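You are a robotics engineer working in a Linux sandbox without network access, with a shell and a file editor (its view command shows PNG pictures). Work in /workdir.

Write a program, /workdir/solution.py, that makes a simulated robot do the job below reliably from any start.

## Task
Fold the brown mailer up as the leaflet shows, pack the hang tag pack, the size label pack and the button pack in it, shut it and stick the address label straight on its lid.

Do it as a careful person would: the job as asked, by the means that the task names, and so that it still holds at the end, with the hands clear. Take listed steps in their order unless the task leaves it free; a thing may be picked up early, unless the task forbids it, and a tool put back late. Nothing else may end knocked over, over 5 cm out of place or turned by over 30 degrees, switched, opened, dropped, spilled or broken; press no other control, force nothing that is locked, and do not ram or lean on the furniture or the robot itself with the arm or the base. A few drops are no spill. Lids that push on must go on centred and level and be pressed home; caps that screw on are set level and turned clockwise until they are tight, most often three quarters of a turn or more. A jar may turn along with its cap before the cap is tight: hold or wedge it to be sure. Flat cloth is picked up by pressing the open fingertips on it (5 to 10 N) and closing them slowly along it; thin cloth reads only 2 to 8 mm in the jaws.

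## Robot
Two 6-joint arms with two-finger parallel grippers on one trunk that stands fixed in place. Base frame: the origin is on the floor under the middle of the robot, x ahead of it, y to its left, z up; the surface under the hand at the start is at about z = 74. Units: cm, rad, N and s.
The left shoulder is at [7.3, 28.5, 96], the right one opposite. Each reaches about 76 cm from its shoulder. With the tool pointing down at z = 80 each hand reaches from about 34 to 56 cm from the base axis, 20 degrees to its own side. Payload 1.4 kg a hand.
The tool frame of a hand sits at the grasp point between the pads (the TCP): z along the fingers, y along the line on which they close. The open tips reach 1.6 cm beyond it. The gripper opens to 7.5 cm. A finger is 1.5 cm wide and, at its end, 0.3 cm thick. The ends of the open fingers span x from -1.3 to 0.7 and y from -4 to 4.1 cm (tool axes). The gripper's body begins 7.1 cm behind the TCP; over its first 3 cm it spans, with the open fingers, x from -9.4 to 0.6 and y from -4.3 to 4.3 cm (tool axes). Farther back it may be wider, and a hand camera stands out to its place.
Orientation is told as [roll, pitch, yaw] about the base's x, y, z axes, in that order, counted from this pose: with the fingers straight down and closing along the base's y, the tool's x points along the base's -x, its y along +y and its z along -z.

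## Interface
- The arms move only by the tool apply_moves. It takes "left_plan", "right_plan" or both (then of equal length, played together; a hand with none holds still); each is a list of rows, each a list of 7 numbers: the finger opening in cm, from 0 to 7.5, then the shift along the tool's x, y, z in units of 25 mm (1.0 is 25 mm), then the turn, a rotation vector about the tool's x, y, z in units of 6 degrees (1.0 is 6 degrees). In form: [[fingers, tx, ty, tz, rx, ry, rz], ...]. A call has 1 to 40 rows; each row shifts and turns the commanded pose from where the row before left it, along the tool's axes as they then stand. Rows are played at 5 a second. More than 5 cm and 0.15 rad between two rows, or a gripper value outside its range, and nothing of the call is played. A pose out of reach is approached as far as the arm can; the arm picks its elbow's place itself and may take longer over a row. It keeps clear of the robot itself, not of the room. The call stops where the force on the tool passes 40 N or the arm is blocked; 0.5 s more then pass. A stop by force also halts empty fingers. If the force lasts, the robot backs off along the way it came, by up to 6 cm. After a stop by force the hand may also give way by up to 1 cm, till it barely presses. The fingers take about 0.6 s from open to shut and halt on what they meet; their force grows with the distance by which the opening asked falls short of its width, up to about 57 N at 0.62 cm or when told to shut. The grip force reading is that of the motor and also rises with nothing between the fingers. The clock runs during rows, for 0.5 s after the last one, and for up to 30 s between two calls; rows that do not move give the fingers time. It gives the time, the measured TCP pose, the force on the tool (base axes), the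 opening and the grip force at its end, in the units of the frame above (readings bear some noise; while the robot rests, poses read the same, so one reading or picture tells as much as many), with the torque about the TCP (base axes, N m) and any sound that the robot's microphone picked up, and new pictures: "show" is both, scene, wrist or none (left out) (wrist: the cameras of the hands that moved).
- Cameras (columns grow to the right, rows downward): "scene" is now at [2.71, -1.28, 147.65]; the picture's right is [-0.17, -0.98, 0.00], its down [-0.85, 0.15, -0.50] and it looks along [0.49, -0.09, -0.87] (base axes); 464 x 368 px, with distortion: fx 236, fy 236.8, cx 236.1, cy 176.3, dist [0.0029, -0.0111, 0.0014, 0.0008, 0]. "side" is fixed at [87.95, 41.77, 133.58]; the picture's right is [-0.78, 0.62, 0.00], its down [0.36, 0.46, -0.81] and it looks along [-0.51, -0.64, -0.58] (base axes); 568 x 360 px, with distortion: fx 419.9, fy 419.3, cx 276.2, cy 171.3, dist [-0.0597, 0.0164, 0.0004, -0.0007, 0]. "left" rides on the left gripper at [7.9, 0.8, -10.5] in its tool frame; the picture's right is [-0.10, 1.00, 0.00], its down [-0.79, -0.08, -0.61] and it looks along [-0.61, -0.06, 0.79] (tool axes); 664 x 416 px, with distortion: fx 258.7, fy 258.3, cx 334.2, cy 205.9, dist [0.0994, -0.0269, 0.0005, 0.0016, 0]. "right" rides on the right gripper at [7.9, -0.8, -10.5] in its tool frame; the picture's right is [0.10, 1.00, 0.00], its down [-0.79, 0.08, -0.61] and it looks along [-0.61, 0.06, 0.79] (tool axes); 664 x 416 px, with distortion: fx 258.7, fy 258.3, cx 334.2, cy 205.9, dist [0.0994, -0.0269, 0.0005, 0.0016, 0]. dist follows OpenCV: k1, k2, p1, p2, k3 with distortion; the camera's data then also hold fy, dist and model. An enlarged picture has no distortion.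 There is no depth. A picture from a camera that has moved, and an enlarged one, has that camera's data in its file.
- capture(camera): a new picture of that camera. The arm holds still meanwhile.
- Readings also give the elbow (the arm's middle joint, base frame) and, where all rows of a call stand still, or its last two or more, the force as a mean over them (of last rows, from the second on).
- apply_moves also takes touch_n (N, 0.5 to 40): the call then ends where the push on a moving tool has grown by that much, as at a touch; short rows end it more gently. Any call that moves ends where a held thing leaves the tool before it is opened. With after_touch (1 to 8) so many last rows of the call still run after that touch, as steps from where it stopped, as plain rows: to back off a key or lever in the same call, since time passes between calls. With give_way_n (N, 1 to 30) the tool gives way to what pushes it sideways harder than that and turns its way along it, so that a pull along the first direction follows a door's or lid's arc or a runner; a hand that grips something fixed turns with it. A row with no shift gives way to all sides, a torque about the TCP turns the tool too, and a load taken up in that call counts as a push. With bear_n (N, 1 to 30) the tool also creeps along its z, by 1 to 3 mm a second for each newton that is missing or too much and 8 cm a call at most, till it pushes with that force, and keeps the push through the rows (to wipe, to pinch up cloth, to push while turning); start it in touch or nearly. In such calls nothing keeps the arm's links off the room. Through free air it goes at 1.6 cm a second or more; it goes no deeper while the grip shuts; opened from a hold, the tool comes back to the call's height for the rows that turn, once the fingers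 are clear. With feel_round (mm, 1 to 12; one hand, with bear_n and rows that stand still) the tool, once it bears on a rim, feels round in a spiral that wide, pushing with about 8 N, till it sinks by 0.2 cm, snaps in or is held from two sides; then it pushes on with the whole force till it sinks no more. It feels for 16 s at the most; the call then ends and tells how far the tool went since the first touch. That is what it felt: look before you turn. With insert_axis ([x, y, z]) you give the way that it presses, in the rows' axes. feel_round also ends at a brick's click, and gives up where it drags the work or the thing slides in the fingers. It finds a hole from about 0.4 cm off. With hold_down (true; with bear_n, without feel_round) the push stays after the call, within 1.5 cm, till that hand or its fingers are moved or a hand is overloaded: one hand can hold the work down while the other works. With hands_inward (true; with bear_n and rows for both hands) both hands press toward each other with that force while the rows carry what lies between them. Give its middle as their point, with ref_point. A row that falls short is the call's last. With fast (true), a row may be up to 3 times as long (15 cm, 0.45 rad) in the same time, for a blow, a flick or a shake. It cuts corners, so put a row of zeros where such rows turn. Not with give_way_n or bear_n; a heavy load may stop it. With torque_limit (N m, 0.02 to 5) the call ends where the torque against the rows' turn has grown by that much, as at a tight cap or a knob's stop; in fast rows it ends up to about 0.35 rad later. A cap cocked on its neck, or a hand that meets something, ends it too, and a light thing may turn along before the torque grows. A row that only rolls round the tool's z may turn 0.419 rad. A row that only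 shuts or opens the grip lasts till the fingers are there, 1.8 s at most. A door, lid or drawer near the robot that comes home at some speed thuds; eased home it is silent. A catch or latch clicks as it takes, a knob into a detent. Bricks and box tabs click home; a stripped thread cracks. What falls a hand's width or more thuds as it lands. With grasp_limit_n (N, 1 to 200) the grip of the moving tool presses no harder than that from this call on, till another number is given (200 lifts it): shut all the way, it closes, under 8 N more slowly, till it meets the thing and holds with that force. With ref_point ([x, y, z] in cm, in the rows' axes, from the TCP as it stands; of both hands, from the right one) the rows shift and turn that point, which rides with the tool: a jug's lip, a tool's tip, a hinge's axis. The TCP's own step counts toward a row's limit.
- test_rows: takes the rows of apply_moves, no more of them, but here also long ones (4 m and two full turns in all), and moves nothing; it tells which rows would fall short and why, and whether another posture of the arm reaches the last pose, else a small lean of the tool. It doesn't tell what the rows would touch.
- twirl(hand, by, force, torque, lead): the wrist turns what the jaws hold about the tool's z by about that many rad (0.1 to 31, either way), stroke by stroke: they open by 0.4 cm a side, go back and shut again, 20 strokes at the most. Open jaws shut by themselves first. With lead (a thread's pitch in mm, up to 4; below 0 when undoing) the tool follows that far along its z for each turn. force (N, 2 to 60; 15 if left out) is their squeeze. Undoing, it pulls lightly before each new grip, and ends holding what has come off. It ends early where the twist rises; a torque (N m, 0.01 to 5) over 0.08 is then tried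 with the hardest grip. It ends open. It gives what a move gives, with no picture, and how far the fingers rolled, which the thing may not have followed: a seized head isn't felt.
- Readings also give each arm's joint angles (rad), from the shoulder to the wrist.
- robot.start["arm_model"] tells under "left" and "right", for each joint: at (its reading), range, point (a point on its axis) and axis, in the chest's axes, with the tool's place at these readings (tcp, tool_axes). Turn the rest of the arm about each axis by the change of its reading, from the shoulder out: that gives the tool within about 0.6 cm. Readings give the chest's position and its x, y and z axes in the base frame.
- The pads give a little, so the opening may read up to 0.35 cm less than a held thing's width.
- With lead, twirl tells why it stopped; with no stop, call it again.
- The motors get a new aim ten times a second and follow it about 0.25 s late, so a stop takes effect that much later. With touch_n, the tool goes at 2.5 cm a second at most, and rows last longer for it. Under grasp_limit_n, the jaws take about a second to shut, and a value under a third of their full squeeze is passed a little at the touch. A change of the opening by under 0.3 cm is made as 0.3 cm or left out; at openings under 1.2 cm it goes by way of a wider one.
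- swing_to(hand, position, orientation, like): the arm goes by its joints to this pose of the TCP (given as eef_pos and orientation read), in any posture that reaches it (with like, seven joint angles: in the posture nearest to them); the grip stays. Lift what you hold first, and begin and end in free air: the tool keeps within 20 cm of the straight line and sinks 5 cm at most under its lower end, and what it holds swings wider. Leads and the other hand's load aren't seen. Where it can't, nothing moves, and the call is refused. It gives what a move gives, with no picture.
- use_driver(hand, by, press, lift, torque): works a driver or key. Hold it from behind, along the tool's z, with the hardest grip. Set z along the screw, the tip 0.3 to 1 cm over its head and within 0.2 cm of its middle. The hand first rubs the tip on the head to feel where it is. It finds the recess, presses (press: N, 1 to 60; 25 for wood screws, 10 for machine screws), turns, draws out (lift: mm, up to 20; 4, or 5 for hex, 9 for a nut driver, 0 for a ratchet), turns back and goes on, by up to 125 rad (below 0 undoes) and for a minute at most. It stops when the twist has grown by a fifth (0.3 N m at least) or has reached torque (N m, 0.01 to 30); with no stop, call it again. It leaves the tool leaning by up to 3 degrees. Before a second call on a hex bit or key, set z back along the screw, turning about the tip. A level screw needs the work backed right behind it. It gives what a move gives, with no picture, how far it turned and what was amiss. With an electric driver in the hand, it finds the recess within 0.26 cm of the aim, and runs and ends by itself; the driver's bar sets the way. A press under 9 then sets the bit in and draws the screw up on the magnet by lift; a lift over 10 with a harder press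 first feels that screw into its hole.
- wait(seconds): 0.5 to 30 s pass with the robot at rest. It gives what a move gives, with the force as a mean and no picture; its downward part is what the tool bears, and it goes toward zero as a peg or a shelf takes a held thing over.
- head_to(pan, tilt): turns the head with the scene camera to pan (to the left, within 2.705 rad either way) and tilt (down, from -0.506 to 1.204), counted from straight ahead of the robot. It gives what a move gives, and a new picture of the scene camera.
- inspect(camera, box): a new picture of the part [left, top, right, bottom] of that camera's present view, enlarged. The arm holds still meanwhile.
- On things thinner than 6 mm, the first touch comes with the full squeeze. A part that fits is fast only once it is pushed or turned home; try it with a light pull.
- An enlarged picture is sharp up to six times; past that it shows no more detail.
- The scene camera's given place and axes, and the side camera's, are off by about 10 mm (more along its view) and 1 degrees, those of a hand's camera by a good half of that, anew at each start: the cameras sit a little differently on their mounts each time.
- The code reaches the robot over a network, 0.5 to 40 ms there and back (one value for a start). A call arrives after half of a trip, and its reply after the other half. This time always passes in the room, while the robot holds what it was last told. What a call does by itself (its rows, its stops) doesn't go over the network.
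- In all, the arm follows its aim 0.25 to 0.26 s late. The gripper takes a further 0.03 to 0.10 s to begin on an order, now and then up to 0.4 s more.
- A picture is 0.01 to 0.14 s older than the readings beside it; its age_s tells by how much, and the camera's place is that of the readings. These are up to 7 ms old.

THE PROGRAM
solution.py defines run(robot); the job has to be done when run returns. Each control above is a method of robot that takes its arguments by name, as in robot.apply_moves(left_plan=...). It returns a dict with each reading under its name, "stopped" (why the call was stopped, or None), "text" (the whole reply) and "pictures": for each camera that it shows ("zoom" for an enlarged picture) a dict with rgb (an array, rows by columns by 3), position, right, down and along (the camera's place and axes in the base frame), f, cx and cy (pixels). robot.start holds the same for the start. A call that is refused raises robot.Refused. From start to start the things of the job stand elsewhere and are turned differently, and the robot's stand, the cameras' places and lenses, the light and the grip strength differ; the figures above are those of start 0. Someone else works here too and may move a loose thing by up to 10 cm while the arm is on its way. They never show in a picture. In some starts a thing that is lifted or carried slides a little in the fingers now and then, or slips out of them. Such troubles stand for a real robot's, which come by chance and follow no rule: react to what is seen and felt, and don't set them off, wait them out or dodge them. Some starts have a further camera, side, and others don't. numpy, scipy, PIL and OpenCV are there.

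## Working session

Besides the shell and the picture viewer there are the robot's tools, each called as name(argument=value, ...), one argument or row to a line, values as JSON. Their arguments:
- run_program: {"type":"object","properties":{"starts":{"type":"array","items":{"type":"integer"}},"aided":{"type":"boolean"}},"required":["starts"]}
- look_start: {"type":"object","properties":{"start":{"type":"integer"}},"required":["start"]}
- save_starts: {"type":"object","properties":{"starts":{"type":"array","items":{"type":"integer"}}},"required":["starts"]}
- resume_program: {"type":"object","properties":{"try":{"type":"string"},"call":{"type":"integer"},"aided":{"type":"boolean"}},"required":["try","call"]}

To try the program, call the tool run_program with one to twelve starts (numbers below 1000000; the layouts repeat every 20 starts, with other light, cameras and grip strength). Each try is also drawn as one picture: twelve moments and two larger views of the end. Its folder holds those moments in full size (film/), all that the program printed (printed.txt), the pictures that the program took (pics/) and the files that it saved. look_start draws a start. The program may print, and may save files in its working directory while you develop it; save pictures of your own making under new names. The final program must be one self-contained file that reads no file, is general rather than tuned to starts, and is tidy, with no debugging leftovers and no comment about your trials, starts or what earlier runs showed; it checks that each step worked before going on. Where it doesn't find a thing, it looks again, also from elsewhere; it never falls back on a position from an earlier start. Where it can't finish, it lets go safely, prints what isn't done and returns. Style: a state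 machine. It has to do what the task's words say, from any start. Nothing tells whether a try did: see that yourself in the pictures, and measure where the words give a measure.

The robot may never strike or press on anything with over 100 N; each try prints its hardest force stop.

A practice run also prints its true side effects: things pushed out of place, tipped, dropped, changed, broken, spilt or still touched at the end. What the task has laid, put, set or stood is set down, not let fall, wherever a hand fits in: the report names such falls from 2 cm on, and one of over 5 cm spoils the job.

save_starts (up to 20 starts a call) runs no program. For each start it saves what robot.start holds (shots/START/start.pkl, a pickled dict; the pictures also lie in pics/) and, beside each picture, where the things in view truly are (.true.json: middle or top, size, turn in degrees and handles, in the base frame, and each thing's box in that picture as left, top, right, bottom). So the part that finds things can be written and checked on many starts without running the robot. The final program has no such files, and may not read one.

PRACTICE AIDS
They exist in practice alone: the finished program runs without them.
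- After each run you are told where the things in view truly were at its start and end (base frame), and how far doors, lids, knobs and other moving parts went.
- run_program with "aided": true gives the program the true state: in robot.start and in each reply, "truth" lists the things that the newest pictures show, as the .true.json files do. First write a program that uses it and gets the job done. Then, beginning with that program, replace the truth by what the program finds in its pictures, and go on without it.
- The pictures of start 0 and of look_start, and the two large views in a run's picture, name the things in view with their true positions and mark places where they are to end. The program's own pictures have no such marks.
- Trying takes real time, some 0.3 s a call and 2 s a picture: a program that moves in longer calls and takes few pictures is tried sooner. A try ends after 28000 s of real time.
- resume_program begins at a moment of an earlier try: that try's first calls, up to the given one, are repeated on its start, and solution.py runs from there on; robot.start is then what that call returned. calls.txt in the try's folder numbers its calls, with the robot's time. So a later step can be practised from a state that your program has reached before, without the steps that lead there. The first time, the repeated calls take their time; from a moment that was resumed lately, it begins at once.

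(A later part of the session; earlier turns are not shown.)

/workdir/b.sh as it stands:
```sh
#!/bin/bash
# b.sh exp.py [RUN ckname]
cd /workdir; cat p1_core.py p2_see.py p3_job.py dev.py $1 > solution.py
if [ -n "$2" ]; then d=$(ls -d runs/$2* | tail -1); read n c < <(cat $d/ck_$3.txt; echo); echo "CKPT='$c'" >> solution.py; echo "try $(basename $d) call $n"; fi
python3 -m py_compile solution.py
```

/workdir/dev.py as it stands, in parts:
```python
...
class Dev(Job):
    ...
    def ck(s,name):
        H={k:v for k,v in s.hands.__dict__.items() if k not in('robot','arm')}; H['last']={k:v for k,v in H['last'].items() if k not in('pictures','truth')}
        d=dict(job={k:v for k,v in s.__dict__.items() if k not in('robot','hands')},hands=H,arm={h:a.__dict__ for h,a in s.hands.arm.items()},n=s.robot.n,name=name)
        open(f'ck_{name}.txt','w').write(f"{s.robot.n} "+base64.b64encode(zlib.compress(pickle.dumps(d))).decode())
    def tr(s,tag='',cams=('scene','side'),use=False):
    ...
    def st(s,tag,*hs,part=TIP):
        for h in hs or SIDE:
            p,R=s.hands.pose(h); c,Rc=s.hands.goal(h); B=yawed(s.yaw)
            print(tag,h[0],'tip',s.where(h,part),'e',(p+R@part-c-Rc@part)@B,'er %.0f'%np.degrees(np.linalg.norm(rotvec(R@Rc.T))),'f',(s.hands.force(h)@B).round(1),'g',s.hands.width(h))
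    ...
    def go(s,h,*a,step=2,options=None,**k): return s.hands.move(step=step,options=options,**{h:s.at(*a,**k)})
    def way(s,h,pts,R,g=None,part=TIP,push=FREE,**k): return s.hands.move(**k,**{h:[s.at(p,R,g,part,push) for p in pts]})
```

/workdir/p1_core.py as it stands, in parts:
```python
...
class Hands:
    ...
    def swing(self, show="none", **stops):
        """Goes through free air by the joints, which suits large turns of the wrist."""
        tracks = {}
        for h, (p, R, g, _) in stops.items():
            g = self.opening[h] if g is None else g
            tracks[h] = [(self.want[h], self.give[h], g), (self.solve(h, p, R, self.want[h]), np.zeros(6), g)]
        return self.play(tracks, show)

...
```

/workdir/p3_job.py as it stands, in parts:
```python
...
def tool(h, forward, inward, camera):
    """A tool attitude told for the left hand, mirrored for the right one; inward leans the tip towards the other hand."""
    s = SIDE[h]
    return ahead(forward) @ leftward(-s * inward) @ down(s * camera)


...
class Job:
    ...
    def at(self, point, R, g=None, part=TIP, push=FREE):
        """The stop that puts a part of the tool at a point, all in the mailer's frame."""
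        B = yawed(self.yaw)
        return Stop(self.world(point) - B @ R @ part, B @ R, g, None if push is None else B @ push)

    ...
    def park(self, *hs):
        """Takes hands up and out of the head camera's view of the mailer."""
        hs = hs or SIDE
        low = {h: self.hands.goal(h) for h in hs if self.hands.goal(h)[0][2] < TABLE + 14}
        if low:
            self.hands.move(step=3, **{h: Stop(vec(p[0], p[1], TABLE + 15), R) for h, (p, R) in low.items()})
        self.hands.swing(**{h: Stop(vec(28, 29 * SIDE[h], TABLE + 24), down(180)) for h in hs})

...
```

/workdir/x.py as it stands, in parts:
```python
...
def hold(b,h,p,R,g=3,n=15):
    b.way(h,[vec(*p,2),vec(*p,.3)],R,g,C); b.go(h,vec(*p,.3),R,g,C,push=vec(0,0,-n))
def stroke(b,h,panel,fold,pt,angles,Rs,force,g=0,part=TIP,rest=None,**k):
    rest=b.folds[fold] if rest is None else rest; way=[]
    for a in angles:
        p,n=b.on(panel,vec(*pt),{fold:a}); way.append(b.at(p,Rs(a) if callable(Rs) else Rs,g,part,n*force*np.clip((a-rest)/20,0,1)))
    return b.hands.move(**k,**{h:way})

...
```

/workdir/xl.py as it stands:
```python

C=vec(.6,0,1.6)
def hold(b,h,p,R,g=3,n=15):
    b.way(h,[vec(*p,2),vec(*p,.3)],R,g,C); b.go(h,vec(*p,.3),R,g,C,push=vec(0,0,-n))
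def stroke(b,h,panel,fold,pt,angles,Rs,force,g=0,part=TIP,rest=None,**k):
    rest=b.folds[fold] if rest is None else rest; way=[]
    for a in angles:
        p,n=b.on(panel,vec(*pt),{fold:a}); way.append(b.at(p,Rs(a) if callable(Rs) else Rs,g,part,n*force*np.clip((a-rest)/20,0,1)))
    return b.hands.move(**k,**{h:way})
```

resume_program(
  try="035_start9",
  call=94,
  aided=true,
)

```text
start 9: the program ran to its end; ended at 210 s after 30 calls; force stops 2, the hardest at 40 N; side effects: none; picture: runs/036_start9/film.png
truly, at the start (base frame, cm): brown mailer middle [39.2, 0.7, 74.1], turned -84.0 degrees; hang tag pack middle [48.7, -31.8, 74.8], turned 155.0 degrees; brown mailer inside top [39.6, 0.7, 74.3], turned -84.0 degrees; size label pack middle [55.3, -17.5, 74.8], turned -117.0 degrees; button pack middle [30.2, -20.9, 74.8], turned -93.0 degrees; address label middle [50.1, 25.4, 81.5], turned -56.0 degrees; brown mailer left front ear middle [29.4, 10.7, 74.1], turned to -0.0 degrees (shut 90.0, open 0.0); brown mailer left outer wall middle [37.9, 12.6, 74.1], turned to -0.0 degrees (shut 90.0, open 0.0); brown mailer left wall top middle [37.5, 16.1, 74.1], turned to 0.0 degrees (shut 90.0, open 0.0); brown mailer right inner wall middle [41.2, -18.1, 74.1], turned to 0.0 degrees (shut 90.0, open 0.0); brown mailer front wall middle [30.4, -0.2, 74.1], turned to 0.0 degrees (shut 90.0, open 0.0); brown mailer left inner wall middle [37.1, 19.5, 74.1], turned to 0.0 degrees (shut 90.0, open 0.0); brown mailer right front ear middle [31.7, -11.2, 74.1], turned to -0.0 degrees (shut 90.0, open 0.0); brown mailer right wall top middle [40.8, -14.7, 74.1], turned to 0.0 degrees (shut 90.0, open 0.0); brown mailer right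 outer wall middle [40.4, -11.2, 74.1], turned to -0.0 degrees (shut 90.0, open 0.0); brown mailer left back ear middle [46.6, 12.5, 74.1], turned to 0.0 degrees (shut 90.0, open 0.0)
truly, at the end (base frame, cm): brown mailer middle [42.6, 3.2, 74.2], turned -75.0 degrees; brown mailer inside top [43.0, 3.3, 74.3], turned -75.0 degrees; size label pack middle [55.3, -17.5, 74.8], turned -117.0 degrees; button pack middle [30.2, -20.9, 74.8], turned -93.0 degrees; address label middle [50.1, 25.4, 81.5], turned -56.0 degrees; brown mailer front wall middle [34.2, 0.9, 74.6], turned to 8.2 degrees (shut 90.0, open 0.0); brown mailer right front ear middle [37.1, -9.7, 74.6], turned to 0.1 degrees (shut 90.0, open 0.0); brown mailer left front ear middle [31.5, 11.6, 74.6], turned to 0.1 degrees (shut 90.0, open 0.0); brown mailer right outer wall middle [45.7, -8.4, 74.2], turned to 0.1 degrees (shut 90.0, open 0.0); brown mailer left outer wall middle [39.5, 14.8, 74.2], turned to 0.1 degrees (shut 90.0, open 0.0); brown mailer right inner wall middle [47.5, -15.1, 74.2], turned to -0.0 degrees (shut 90.0, open 0.0); brown mailer back wall middle [51.2, 5.4, 74.2], turned to -0.2 degrees (shut 90.0, open 0.0); brown mailer left wall top middle [38.7, 18.1, 74.2], turned to -0.1 degrees (shut 90.0, open 0.0); brown mailer right back ear middle [53.8, -5.2, 74.2], turned to 0.0 degrees (shut 90.0, open 0.0); brown mailer left inner wall middle [37.8, 21.4, 74.2], turned to -0.0 degrees (shut 90.0, open 0.0); brown mailer left back ear middle [48.2, 16.0, 74.2], turned to 0.3 degrees (shut 90.0, open 0.0)
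truly, parts that move: brown mailer left front ear turns from 90 (shut) to 0 (open) degrees: -0 at the start, -0 to 0.1 on the way, 0.1 at the end; brown mailer left outer wall turns from 90 (shut) to 0 (open) degrees: -0 at the start, -0 to 0.7 on the way, 0.1 at the end; brown mailer left wall top turns from 90 (shut) to 0 (open) degrees: 0 at the start, -0.1 to 0 on the way, -0.1 at the end; brown mailer right inner wall turns from 90 (shut) to 0 (open) degrees: 0 at the start, 0 to 0 on the way, -0 at the end; brown mailer front wall turns from 90 (shut) to 0 (open) degrees: 0 at the start, 0 to 45.6 on the way, 8.2 at the end; brown mailer left inner wall turns from 90 (shut) to 0 (open) degrees: 0 at the start, 0 to 0 on the way, -0 at the end; brown mailer right front ear turns from 90 (shut) to 0 (open) degrees: -0 at the start, -0 to 0.1 on the way, 0.1 at the end; brown mailer right wall top turns from 90 (shut) to 0 (open) degrees: 0 at the start, 0 to 0 on the way, -0 at the end
drag r tip [-3.21 -2.85  0.61] e [2.79 1.15 0.31] er 6 f [-7.8 -0.8 -7.6] g 4.9
>>  ([37.7, 1.1, 74.2], 6.0, 0) F=18
shut r tip [-4.69 -3.81  0.31] e [0.11 0.18 0.01] er 1 f [  0.2  -0.3 -18. ] g 6.91
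>>  ([37.8, 1.1, 74.2], 6.0, 0) ro=1
turned r tip [-4.65 -3.79  0.42] e [ 1.12  0.03 -0.46] er 3 f [ -1.2   0.7 -16.7] g 4.45
>>  ([37.7, 1.2, 74.1], 6.0, 0) F=8
>> 30s ([37.2, 1.2, 74.2], 6.0, 0) F=8
>> rel ([37.9, 1.2, 74.2], 6.0, 0) F=8
>> 20s ([37.9, 1.2, 74.2], 6.0, 0) F=8
shut r tip [-9.78 -4.88  0.75] e [-1.3  -0.88  0.45] er 4 f [  2.2   0.1 -22. ] g 0.0
>>  ([38.7, 1.3, 74.2], 8.0, 1) F=4 B=-1
turned r tip [-8.74 -4.94  0.51] e [ 1.04 -0.06  0.21] er 3 f [ -1.7   0.5 -19.1] g 0.0
>>  ([39.4, 1.8, 74.5], 10.0, 3) F=3 B=-1
>> rel ([42.6, 3.2, 74.2], 15.0, 0) F=8
>> 20s ([42.6, 3.2, 74.2], 15.0, 0) F=8
```

```bash
cd /workdir
cat > x1.py <<'EOF'

def run(robot):
    b=Dev(robot); H=b.hands
    RL=tool('left',0,35,90); h='right'; v=-3; R=tool(h,25,25,90); P=C
    H.swing(left=b.at((3,1,6),RL,3,C),right=b.at((-13,v,6),R,0,P))
    hold(b,'left',(3,1),RL); b.tr('',['scene'],True)
    b.way(h,[(-12.7,v,1.2),(-12.7,v,.9),(-11.,v,.9)],R,0,P,step=.5); b.st('under',h,part=P)
    for A in ([25,35,45],[55,65,75],[85,95,105]):
        stroke(b,h,'front','front',(-10.6,v,-.3),A,R,3,part=C,rest=15); b.st(str(A[-1]),h,part=C); b.tr('',['side'])
    stroke(b,h,'front','front',(-10.6,v,-.3),[85,70,55,40],R,0,part=C); b.go(h,(-12.5,-8,7),R,0,C); b.go('left',(2,3,8),RL,3,C); b.tr('rel',['scene'],True)
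    b.park('right'); b.ck('f50')
EOF
cat xl.py x1.py > x.py; ./b.sh x.py 035 s2
```

```text
try 035_start9 call 94
```

resume_program(
  try="035_start9",
  call=94,
  aided=true,
)

```text
start 9: the program ran to its end; ended at 153 s after 17 calls; force stops 0; side effects: none; picture: runs/037_start9/film.png
truly, at the start (base frame, cm): brown mailer middle [39.2, 0.7, 74.1], turned -84.0 degrees; hang tag pack middle [48.7, -31.8, 74.8], turned 155.0 degrees; brown mailer inside top [39.6, 0.7, 74.3], turned -84.0 degrees; size label pack middle [55.3, -17.5, 74.8], turned -117.0 degrees; button pack middle [30.2, -20.9, 74.8], turned -93.0 degrees; address label middle [50.1, 25.4, 81.5], turned -56.0 degrees; brown mailer left front ear middle [29.4, 10.7, 74.1], turned to -0.0 degrees (shut 90.0, open 0.0); brown mailer left outer wall middle [37.9, 12.6, 74.1], turned to -0.0 degrees (shut 90.0, open 0.0); brown mailer left wall top middle [37.5, 16.1, 74.1], turned to 0.0 degrees (shut 90.0, open 0.0); brown mailer right inner wall middle [41.2, -18.1, 74.1], turned to 0.0 degrees (shut 90.0, open 0.0); brown mailer front wall middle [30.4, -0.2, 74.1], turned to 0.0 degrees (shut 90.0, open 0.0); brown mailer left inner wall middle [37.1, 19.5, 74.1], turned to 0.0 degrees (shut 90.0, open 0.0); brown mailer right front ear middle [31.7, -11.2, 74.1], turned to -0.0 degrees (shut 90.0, open 0.0); brown mailer right wall top middle [40.8, -14.7, 74.1], turned to 0.0 degrees (shut 90.0, open 0.0); brown mailer right outer wall middle [40.4, -11.2, 74.1], turned to -0.0 degrees (shut 90.0, open 0.0); brown mailer left back ear middle [46.6, 12.5, 74.1], turned to 0.0 degrees (shut 90.0, open 0.0)
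truly, at the end (base frame, cm): brown mailer middle [40.2, 1.7, 74.2], turned -79.0 degrees; hang tag pack middle [48.7, -31.8, 74.8], turned 155.0 degrees; brown mailer inside top [40.6, 1.7, 74.3], turned -79.0 degrees; size label pack middle [55.3, -17.5, 74.8], turned -117.0 degrees; button pack middle [30.2, -20.9, 74.8], turned -93.0 degrees; address label middle [50.1, 25.4, 81.5], turned -56.0 degrees; brown mailer back wall middle [48.8, 3.4, 74.2], turned to 0.0 degrees (shut 90.0, open 0.0); brown mailer front wall middle [31.8, 0.0, 75.2], turned to 20.1 degrees (shut 90.0, open 0.0); brown mailer left outer wall middle [37.8, 13.4, 74.2], turned to 0.1 degrees (shut 90.0, open 0.0); brown mailer left back ear middle [46.5, 14.2, 74.2], turned to 0.0 degrees (shut 90.0, open 0.0); brown mailer left front ear middle [29.7, 10.8, 75.2], turned to -0.0 degrees (shut 90.0, open 0.0); brown mailer left wall top middle [37.1, 16.8, 74.2], turned to -0.1 degrees (shut 90.0, open 0.0); brown mailer right outer wall middle [42.6, -10.1, 74.2], turned to 0.0 degrees (shut 90.0, open 0.0); brown mailer right back ear middle [50.8, -7.4, 74.2], turned to 0.1 degrees (shut 90.0, open 0.0); brown mailer right front ear middle [34.0, -10.8, 75.2], turned to 0.0 degrees (shut 90.0, open 0.0); brown mailer lid middle [57.3, 5.1, 74.2], turned to -0.0 degrees (shut 90.0, open 0.0)
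truly, parts that move: brown mailer left front ear turns from 90 (shut) to 0 (open) degrees: -0 at the start, -0 to -0 on the way, -0 at the end; brown mailer left outer wall turns from 90 (shut) to 0 (open) degrees: -0 at the start, -0 to 0.8 on the way, 0.1 at the end; brown mailer left wall top turns from 90 (shut) to 0 (open) degrees: 0 at the start, -0.2 to 0 on the way, -0.1 at the end; brown mailer right inner wall turns from 90 (shut) to 0 (open) degrees: 0 at the start, 0 to 0 on the way, -0 at the end; brown mailer front wall turns from 90 (shut) to 0 (open) degrees: 0 at the start, 0 to 41.8 on the way, 20.1 at the end; brown mailer left inner wall turns from 90 (shut) to 0 (open) degrees: 0 at the start, 0 to 0 on the way, -0 at the end; brown mailer right front ear turns from 90 (shut) to 0 (open) degrees: -0 at the start, -0 to -0 on the way, 0 at the end; brown mailer right wall top turns from 90 (shut) to 0 (open) degrees: 0 at the start, 0 to 0 on the way, -0 at the end
>>  ([39.5, 0.8, 74.1], 6.0, 0) F=18
under r tip [-12.22  -2.76   0.42] e [-1.22  0.24 -0.48] er 2 f [ 0.2 -2.   0.9] g 0.0
45 r tip [-10.48  -2.81   2.2 ] e [-1.    0.2  -1.12] er 3 f [-1.4 -4.9 12.4] g 0.0
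>>  ([39.6, 0.8, 74.1], 7.0, 0) F=31
75 r tip [-9.43 -3.11  3.09] e [-2.05 -0.11 -1.7 ] er 4 f [ 2.3 -3.7  8.6] g 0.0
>>  ([39.9, 0.9, 74.1], 8.0, 0) F=42
105 r tip [-8.15 -3.66  2.82] e [-3.32 -0.66 -2.21] er 7 f [ 6.3 -1.7  2.5] g 0.0
>>  ([41.0, 1.2, 74.1], 12.0, 0) F=40 lo=1
>> rel ([40.2, 1.7, 74.2], 11.0, 0) F=20
```

```bash
cd /workdir && ls
```

```text
Z.pkl
__pycache__
b.sh
chk.py
ck2.py
design.py
dev.py
e1.py
e2.py
e3.py
e4.py
e5.py
e6.py
gen.py
geom.py
kin.py
lib.py
mk.sh
mon.py
off.py
outl.pkl
p1_core.py
p2_see.py
p3_job.py
pics
poses.py
runs
shots
sil.py
solution.py
start0
t.py
tab.py
v
v0.py
v1.py
x.py
x1.py
x2.py
xl.py
```

```bash
cd /workdir && cat p1_core.py
```

```text
"""Fold a roll-end mailer, put three packs in it, shut it and stick the address label on its lid.

Lengths are in cm and angles in degrees, except for joint angles and rotation vectors (rad).
The mailer's own frame has its origin on the table under the middle of the base, u towards the
back wall, v to the left and z up.
"""
from typing import NamedTuple

import cv2
import numpy as np
from scipy.spatial.transform import Rotation

TABLE = 74.0
SIDE = {"left": 1, "right": -1}
OTHER = {"left": "right", "right": "left"}
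TIP = np.array([0.0, 0.0, 1.6])          # middle of the fingers' ends, in the tool frame
UP = np.array([0.0, 0.0, 1.0])
FREE = np.zeros(3)


class Trouble(Exception):
    """A step did not work."""


# ---------------------------------------------------------------- geometry

def vec(*x):
    return np.array(x, float)


def unit(v):
    return np.asarray(v, float) / np.linalg.norm(v)


def rot(w):
    return cv2.Rodrigues(np.asarray(w, float))[0]


def rotvec(R):
    return Rotation.from_matrix(R).as_rotvec()


def cos_sin(deg):
    return np.cos(np.radians(deg)), np.sin(np.radians(deg))


def wrap(deg, period=360.0):
    return (deg + period / 2) % period - period / 2


def yawed(deg):
    return rot(vec(0, 0, np.radians(deg)))


def ahead(deg):
    """Leans a downward tool so that its tip leads towards +x."""
    return rot(vec(0, -np.radians(deg), 0))


def leftward(deg):
    """Leans a downward tool so that its tip leads towards +y."""
    return rot(vec(np.radians(deg), 0, 0))


def down(camera):
    """The tool pointing down, with its camera side facing this compass direction."""
    return yawed(camera) @ np.diag([1.0, -1.0, -1.0])


def slopes(f, x, step):
    """A function's value and its derivatives, by central differences."""
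    return f(x), np.stack([(f(x + d) - f(x - d)) / (2 * d.sum()) for d in np.diag(step)], 1)


def robust_fit(linearised, start, spread, scales, noise=0.4):
    """Gauss-Newton with a shrinking outlier scale and a Gaussian prior round the start."""
    x = np.array(start, float)
    prior = np.diag(1 / np.asarray(spread, float) ** 2)
    for scale in scales:
        e, J = linearised(x)
        w = 1 / (1 + (e / scale) ** 2) ** 2 / max(noise, 2 * scale) ** 2
        x -= np.linalg.solve(J.T @ (J * w[:, None]) + prior, J.T @ (w * e) + prior @ (x - start))
    return x


def through_pose(residual, pose_of, x):
    """Linearises a residual that depends on x only by way of a camera pose."""
    p, R = pose_of(x)
    e, by_pose = slopes(lambda d: residual(p + d[:3], rot(d[3:]) @ R), np.zeros(6), [0.06] * 3 + [0.002] * 3)
    moved = [pose_of(x + d) for d in np.eye(len(x)) * 1e-4]
    return e, by_pose @ np.array([np.r_[p1 - p, (R1 @ R.T)[[2, 0, 1], [1, 2, 0]]] for p1, R1 in moved]).T / 1e-4


# ---------------------------------------------------------------- arms

class Arm:
    """One arm's kinematics, with the errors between its motors' readings and its true pose.

    errors: six joint offsets, sag of elbow and wrist, scale of two wrist joints, a shift and a tilt
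    of the whole arm, and the shift and turn of the hand camera on its mount.
    """
    JOINTS = [0, 1, 3, 4, 5, 6]
    STIFFNESS = vec(7000, 7500, 7500, 1400, 1100, 1100)      # N cm / rad
    SPREAD = np.r_[np.radians([1.5, 1.0, 1.0, 3.5, 3.5, 3.5, 0.12, 0.25, 0.5, 0.4]), [3.0] * 3, np.radians([1.0] * 2),
                   [0.5] * 3, np.radians([1.2] * 3)]
    USUAL = np.r_[np.radians([0, 0, 0, 0, 0, 0, 0.45, -0.25]), np.zeros(13)]

    def __init__(self, model, chest):
        self.zero = vec(*model["at"])[self.JOINTS]
        self.limits = np.array(model["range"], float)[self.JOINTS]
        self.points = np.array(model["point"], float)[self.JOINTS] + chest
        self.axes = np.array([unit(model["axis"][j]) for j in self.JOINTS])
        self.tcp = vec(*model["tcp"]) + chest
        self.tool = Rotation.from_matrix(np.array(model["tool_axes"]).T).as_matrix()
        self.errors = np.zeros(len(self.SPREAD))

    def chain(self, q):
        """Tool place and axes, and each joint's point and axis, for an arm without errors."""
        R, t, points, axes = np.eye(3), np.zeros(3), [], []
        for point, axis, angle in zip(self.points, self.axes, q - self.zero):
            points.append(R @ point + t)
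            axes.append(R @ axis)
            R = R @ rot(axis * angle)
            t = points[-1] - R @ point
        return R @ self.tcp + t, R @ self.tool, np.array(points), np.array(axes)

    def bend(self, q, errors):
        """What the true joint angles have over the motors' ones."""
        p, R, points, axes = self.chain(q)
        masses = np.array([(points[2] + points[3]) / 2, points[3], points[4], p + R @ vec(-4, 0, -11)])
        load = [np.cross(masses[j - 2:] - points[j], -UP) @ axes[j] @ vec(0.1, 0.04, 0.04, 0.08)[j - 2:] for j in (2, 3)]
        wrist = errors[7] * load[1] + errors[8] * (q[3] - 0.6)
        return errors[:6] + vec(0, 0, errors[6] * load[0], wrist, errors[9] * (q[4] - 1.57), 0)

    def true_chain(self, q, errors):
        p, R, points, axes = self.chain(q + self.bend(q, errors) if errors.any() else q)
        tilt = rot(np.r_[errors[13:15], 0])
        shift = errors[10:13] + self.points[0] - tilt @ self.points[0]
        return tilt @ p + shift, tilt @ R, points @ tilt.T + shift, axes @ tilt.T

    def true_pose(self, q, errors=None):
        return self.true_chain(q, self.errors if errors is None else errors)[:2]

    def give_per_newton(self, q):
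        """How far each joint's aim has to lead for a force at the tip."""
        p, R, points, axes = self.chain(q)
        return np.cross(axes, p + R @ TIP - points) / self.STIFFNESS[:, None]

    def solve(self, p, R, seed, errors=None):
        """Motor angles that put the true tool at a pose, and by how far they miss it (cm)."""
        best = None
        for q in (seed, vec(*seed[:3], 0.5, 1.57, 1.2), vec(*seed[:3], 0.5, 1.57, -1.2)):
            for _ in range(40):
                here, turned, points, axes = self.true_chain(q, self.errors if errors is None else errors)
                miss = np.r_[p - here, 20 * rotvec(R @ turned.T)]
                if np.linalg.norm(miss) < 0.005:
                    return q, 0.0
                J = np.r_[np.cross(axes, here - points).T, 20 * axes.T]
                dq = np.linalg.solve(J.T @ J + np.eye(6), J.T @ miss)
                q = np.clip(q + dq / max(1, np.abs(dq).max() / 0.4), *self.limits.T)
            if best is None or np.linalg.norm(miss) < best[1] - 0.1:
                best = q, np.linalg.norm(miss)
        return best


class Stop(NamedTuple):
    """A true tool pose with the fingers' opening and the force (N) that the tip is to exert there. None keeps either."""
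    p: np.ndarray
    R: np.ndarray
    g: float = None
    push: np.ndarray = FREE


class Hands:
    """Moves both tools through stops. The joints are springs: aim = where a hand should be + give, which makes its push."""

    def __init__(self, robot):
        self.robot, self.last = robot, robot.start
        self.arm = {h: Arm(robot.start["arm_model"][h], vec(*robot.start["chest position"])) for h in SIDE}
        self.opening = {h: min(7.5, self.last[h + "_grip_width"]) for h in SIDE}
        self.want, self.give, self.sent = {}, {}, {}
        for h in SIDE:
            self.resync(h)

    def resync(self, h):
        self.want[h], self.give[h], self.sent[h] = self.joints(h), np.zeros(6), self.reading(h)

    def settle(self, h):
        """Counts on from where the hand has got to, under the strain that it now has."""
        q = self.joints(h)
        self.want[h], self.give[h] = q, self.want[h] + self.give[h] - q

    def joints(self, h):
        """The motors' angles, taken from the pose reading, which has less noise than theirs."""
        arm, read = self.arm[h], vec(*self.last[h + "_joint angles"])[Arm.JOINTS]
        q, miss = arm.solve(*self.reading(h), read, 0 * arm.errors)
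        return q if miss < 0.05 else read

    def reading(self, h):
        turn = Rotation.from_euler("xyz", self.last[h + "_orientation"]).as_matrix()
        return vec(*self.last[h + "_eef_pos"]), turn @ down(180)

    def pose(self, h):
        return self.arm[h].true_pose(self.joints(h))

    def goal(self, h):
        return self.arm[h].true_pose(self.want[h])

    def width(self, h):
        return self.last[h + "_grip_width"]

    def force(self, h):
        """The force that the tip exerts, by how far the joints give."""
        q = self.joints(h)
        return np.linalg.lstsq(self.arm[h].give_per_newton(q), self.want[h] + self.give[h] - q, rcond=None)[0]

    def reaches(self, h, p, R, margin=0.05):
        q, miss = self.arm[h].solve(p, R, self.want[h])
        return miss < 0.05 and np.abs(self.arm[h].limits - q[:, None]).min() > margin

    def solve(self, h, p, R, seed):
        q, miss = self.arm[h].solve(p, R, seed)
        if miss > 1.0:
            raise Trouble(f"the {h} hand does not reach {np.round(p, 1)}")
        return q

    def move(self, step=2.0, turn=7.0, show="none", options=None, **ways):
        """Straight lines from stop to stop; both hands' lists are played side by side."""
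        ways = {h: way if isinstance(way, list) else [way] for h, way in ways.items()}
        tracks = {h: [(self.want[h], self.give[h], self.opening[h])] for h in ways}
        for stops in zip(*ways.values()):
            legs, count = {}, 1
            for h, (p, R, g, push) in zip(ways, stops):
                q, give, opening = tracks[h][-1]
                p0, R0 = self.arm[h].true_pose(q)
                more = 0 * give if push is None else self.arm[h].give_per_newton(self.arm[h].solve(p, R, q)[0]) @ push - give
                legs[h] = p0, R0, p - p0, rotvec(R0.T @ R), give, more, opening if g is None else g
                need = max(np.linalg.norm(p - p0) / step, np.degrees(np.linalg.norm(legs[h][3])) / turn, abs(more).max() / 0.03)
                count = max(count, int(np.ceil(need - 0.05)))
            for h, (p0, R0, shift, swing, give, more, g) in legs.items():
                for k in np.arange(1, count + 1) / count:
                    tracks[h].append((self.solve(h, p0 + k * shift, R0 @ rot(k * swing), tracks[h][-1][0]), give + k * more, g))
        return self.play(tracks, show, options)

    def swing(self, show="none", **stops):
        """Goes through free air by the joints, which suits large turns of the wrist."""
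        tracks = {}
        for h, (p, R, g, _) in stops.items():
            g = self.opening[h] if g is None else g
            tracks[h] = [(self.want[h], self.give[h], g), (self.solve(h, p, R, self.want[h]), np.zeros(6), g)]
        return self.play(tracks, show)

    def play(self, tracks, show="none", options=None):
        """Turns lists of (motor angles, give, opening) into rows and has them played."""
        rows = {h: [] for h in tracks}
        for i in range(1, len(next(iter(tracks.values())))):
            count = 1
            while True:
                legs = {h: self.leg(h, track[i - 1], track[i], count) for h, track in tracks.items()}
                if all(np.linalg.norm(row[1:4]) < 1.7 and np.linalg.norm(row[4:]) < 1.4 for leg, _ in legs.values() for row in leg):
                    break
                count += 1
            for h, (leg, end) in legs.items():
                rows[h] += leg
                self.sent[h], (self.want[h], self.give[h], self.opening[h]) = end, tracks[h][i]
        count = len(next(iter(rows.values())))
        for i in range(0, count, 40):
            plans = {h + "_plan": rows[h][i:i + 40] for h in rows}
            self.last = self.robot.apply_moves(show=show if i + 40 >= count else "none", **plans, **(options or {}))
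            if self.last["stopped"]:
                for h in SIDE:
                    self.resync(h)
                break
        return self.last

    def leg(self, h, start, end, count):
        rows, (p0, R0) = [], self.sent[h]
        q0, q1 = start[0] + start[1], end[0] + end[1]
        for k in np.arange(1, count + 1) / count:
            p, R = self.arm[h].chain(q0 + k * (q1 - q0))[:2]
            rows.append(np.r_[end[2], R0.T @ (p - p0) / 2.5, np.degrees(rotvec(R0.T @ R)) / 6].tolist())
            p0, R0 = p, R
        return rows, (p0, R0)

    def rest(self, h, g=None, rows=2, show="none", options=None):
        """Stands still, to work the fingers or to let the arm settle."""
        return self.play({h: [(self.want[h], self.give[h], self.opening[h] if g is None else g)] * (rows + 1)}, show, options)
```

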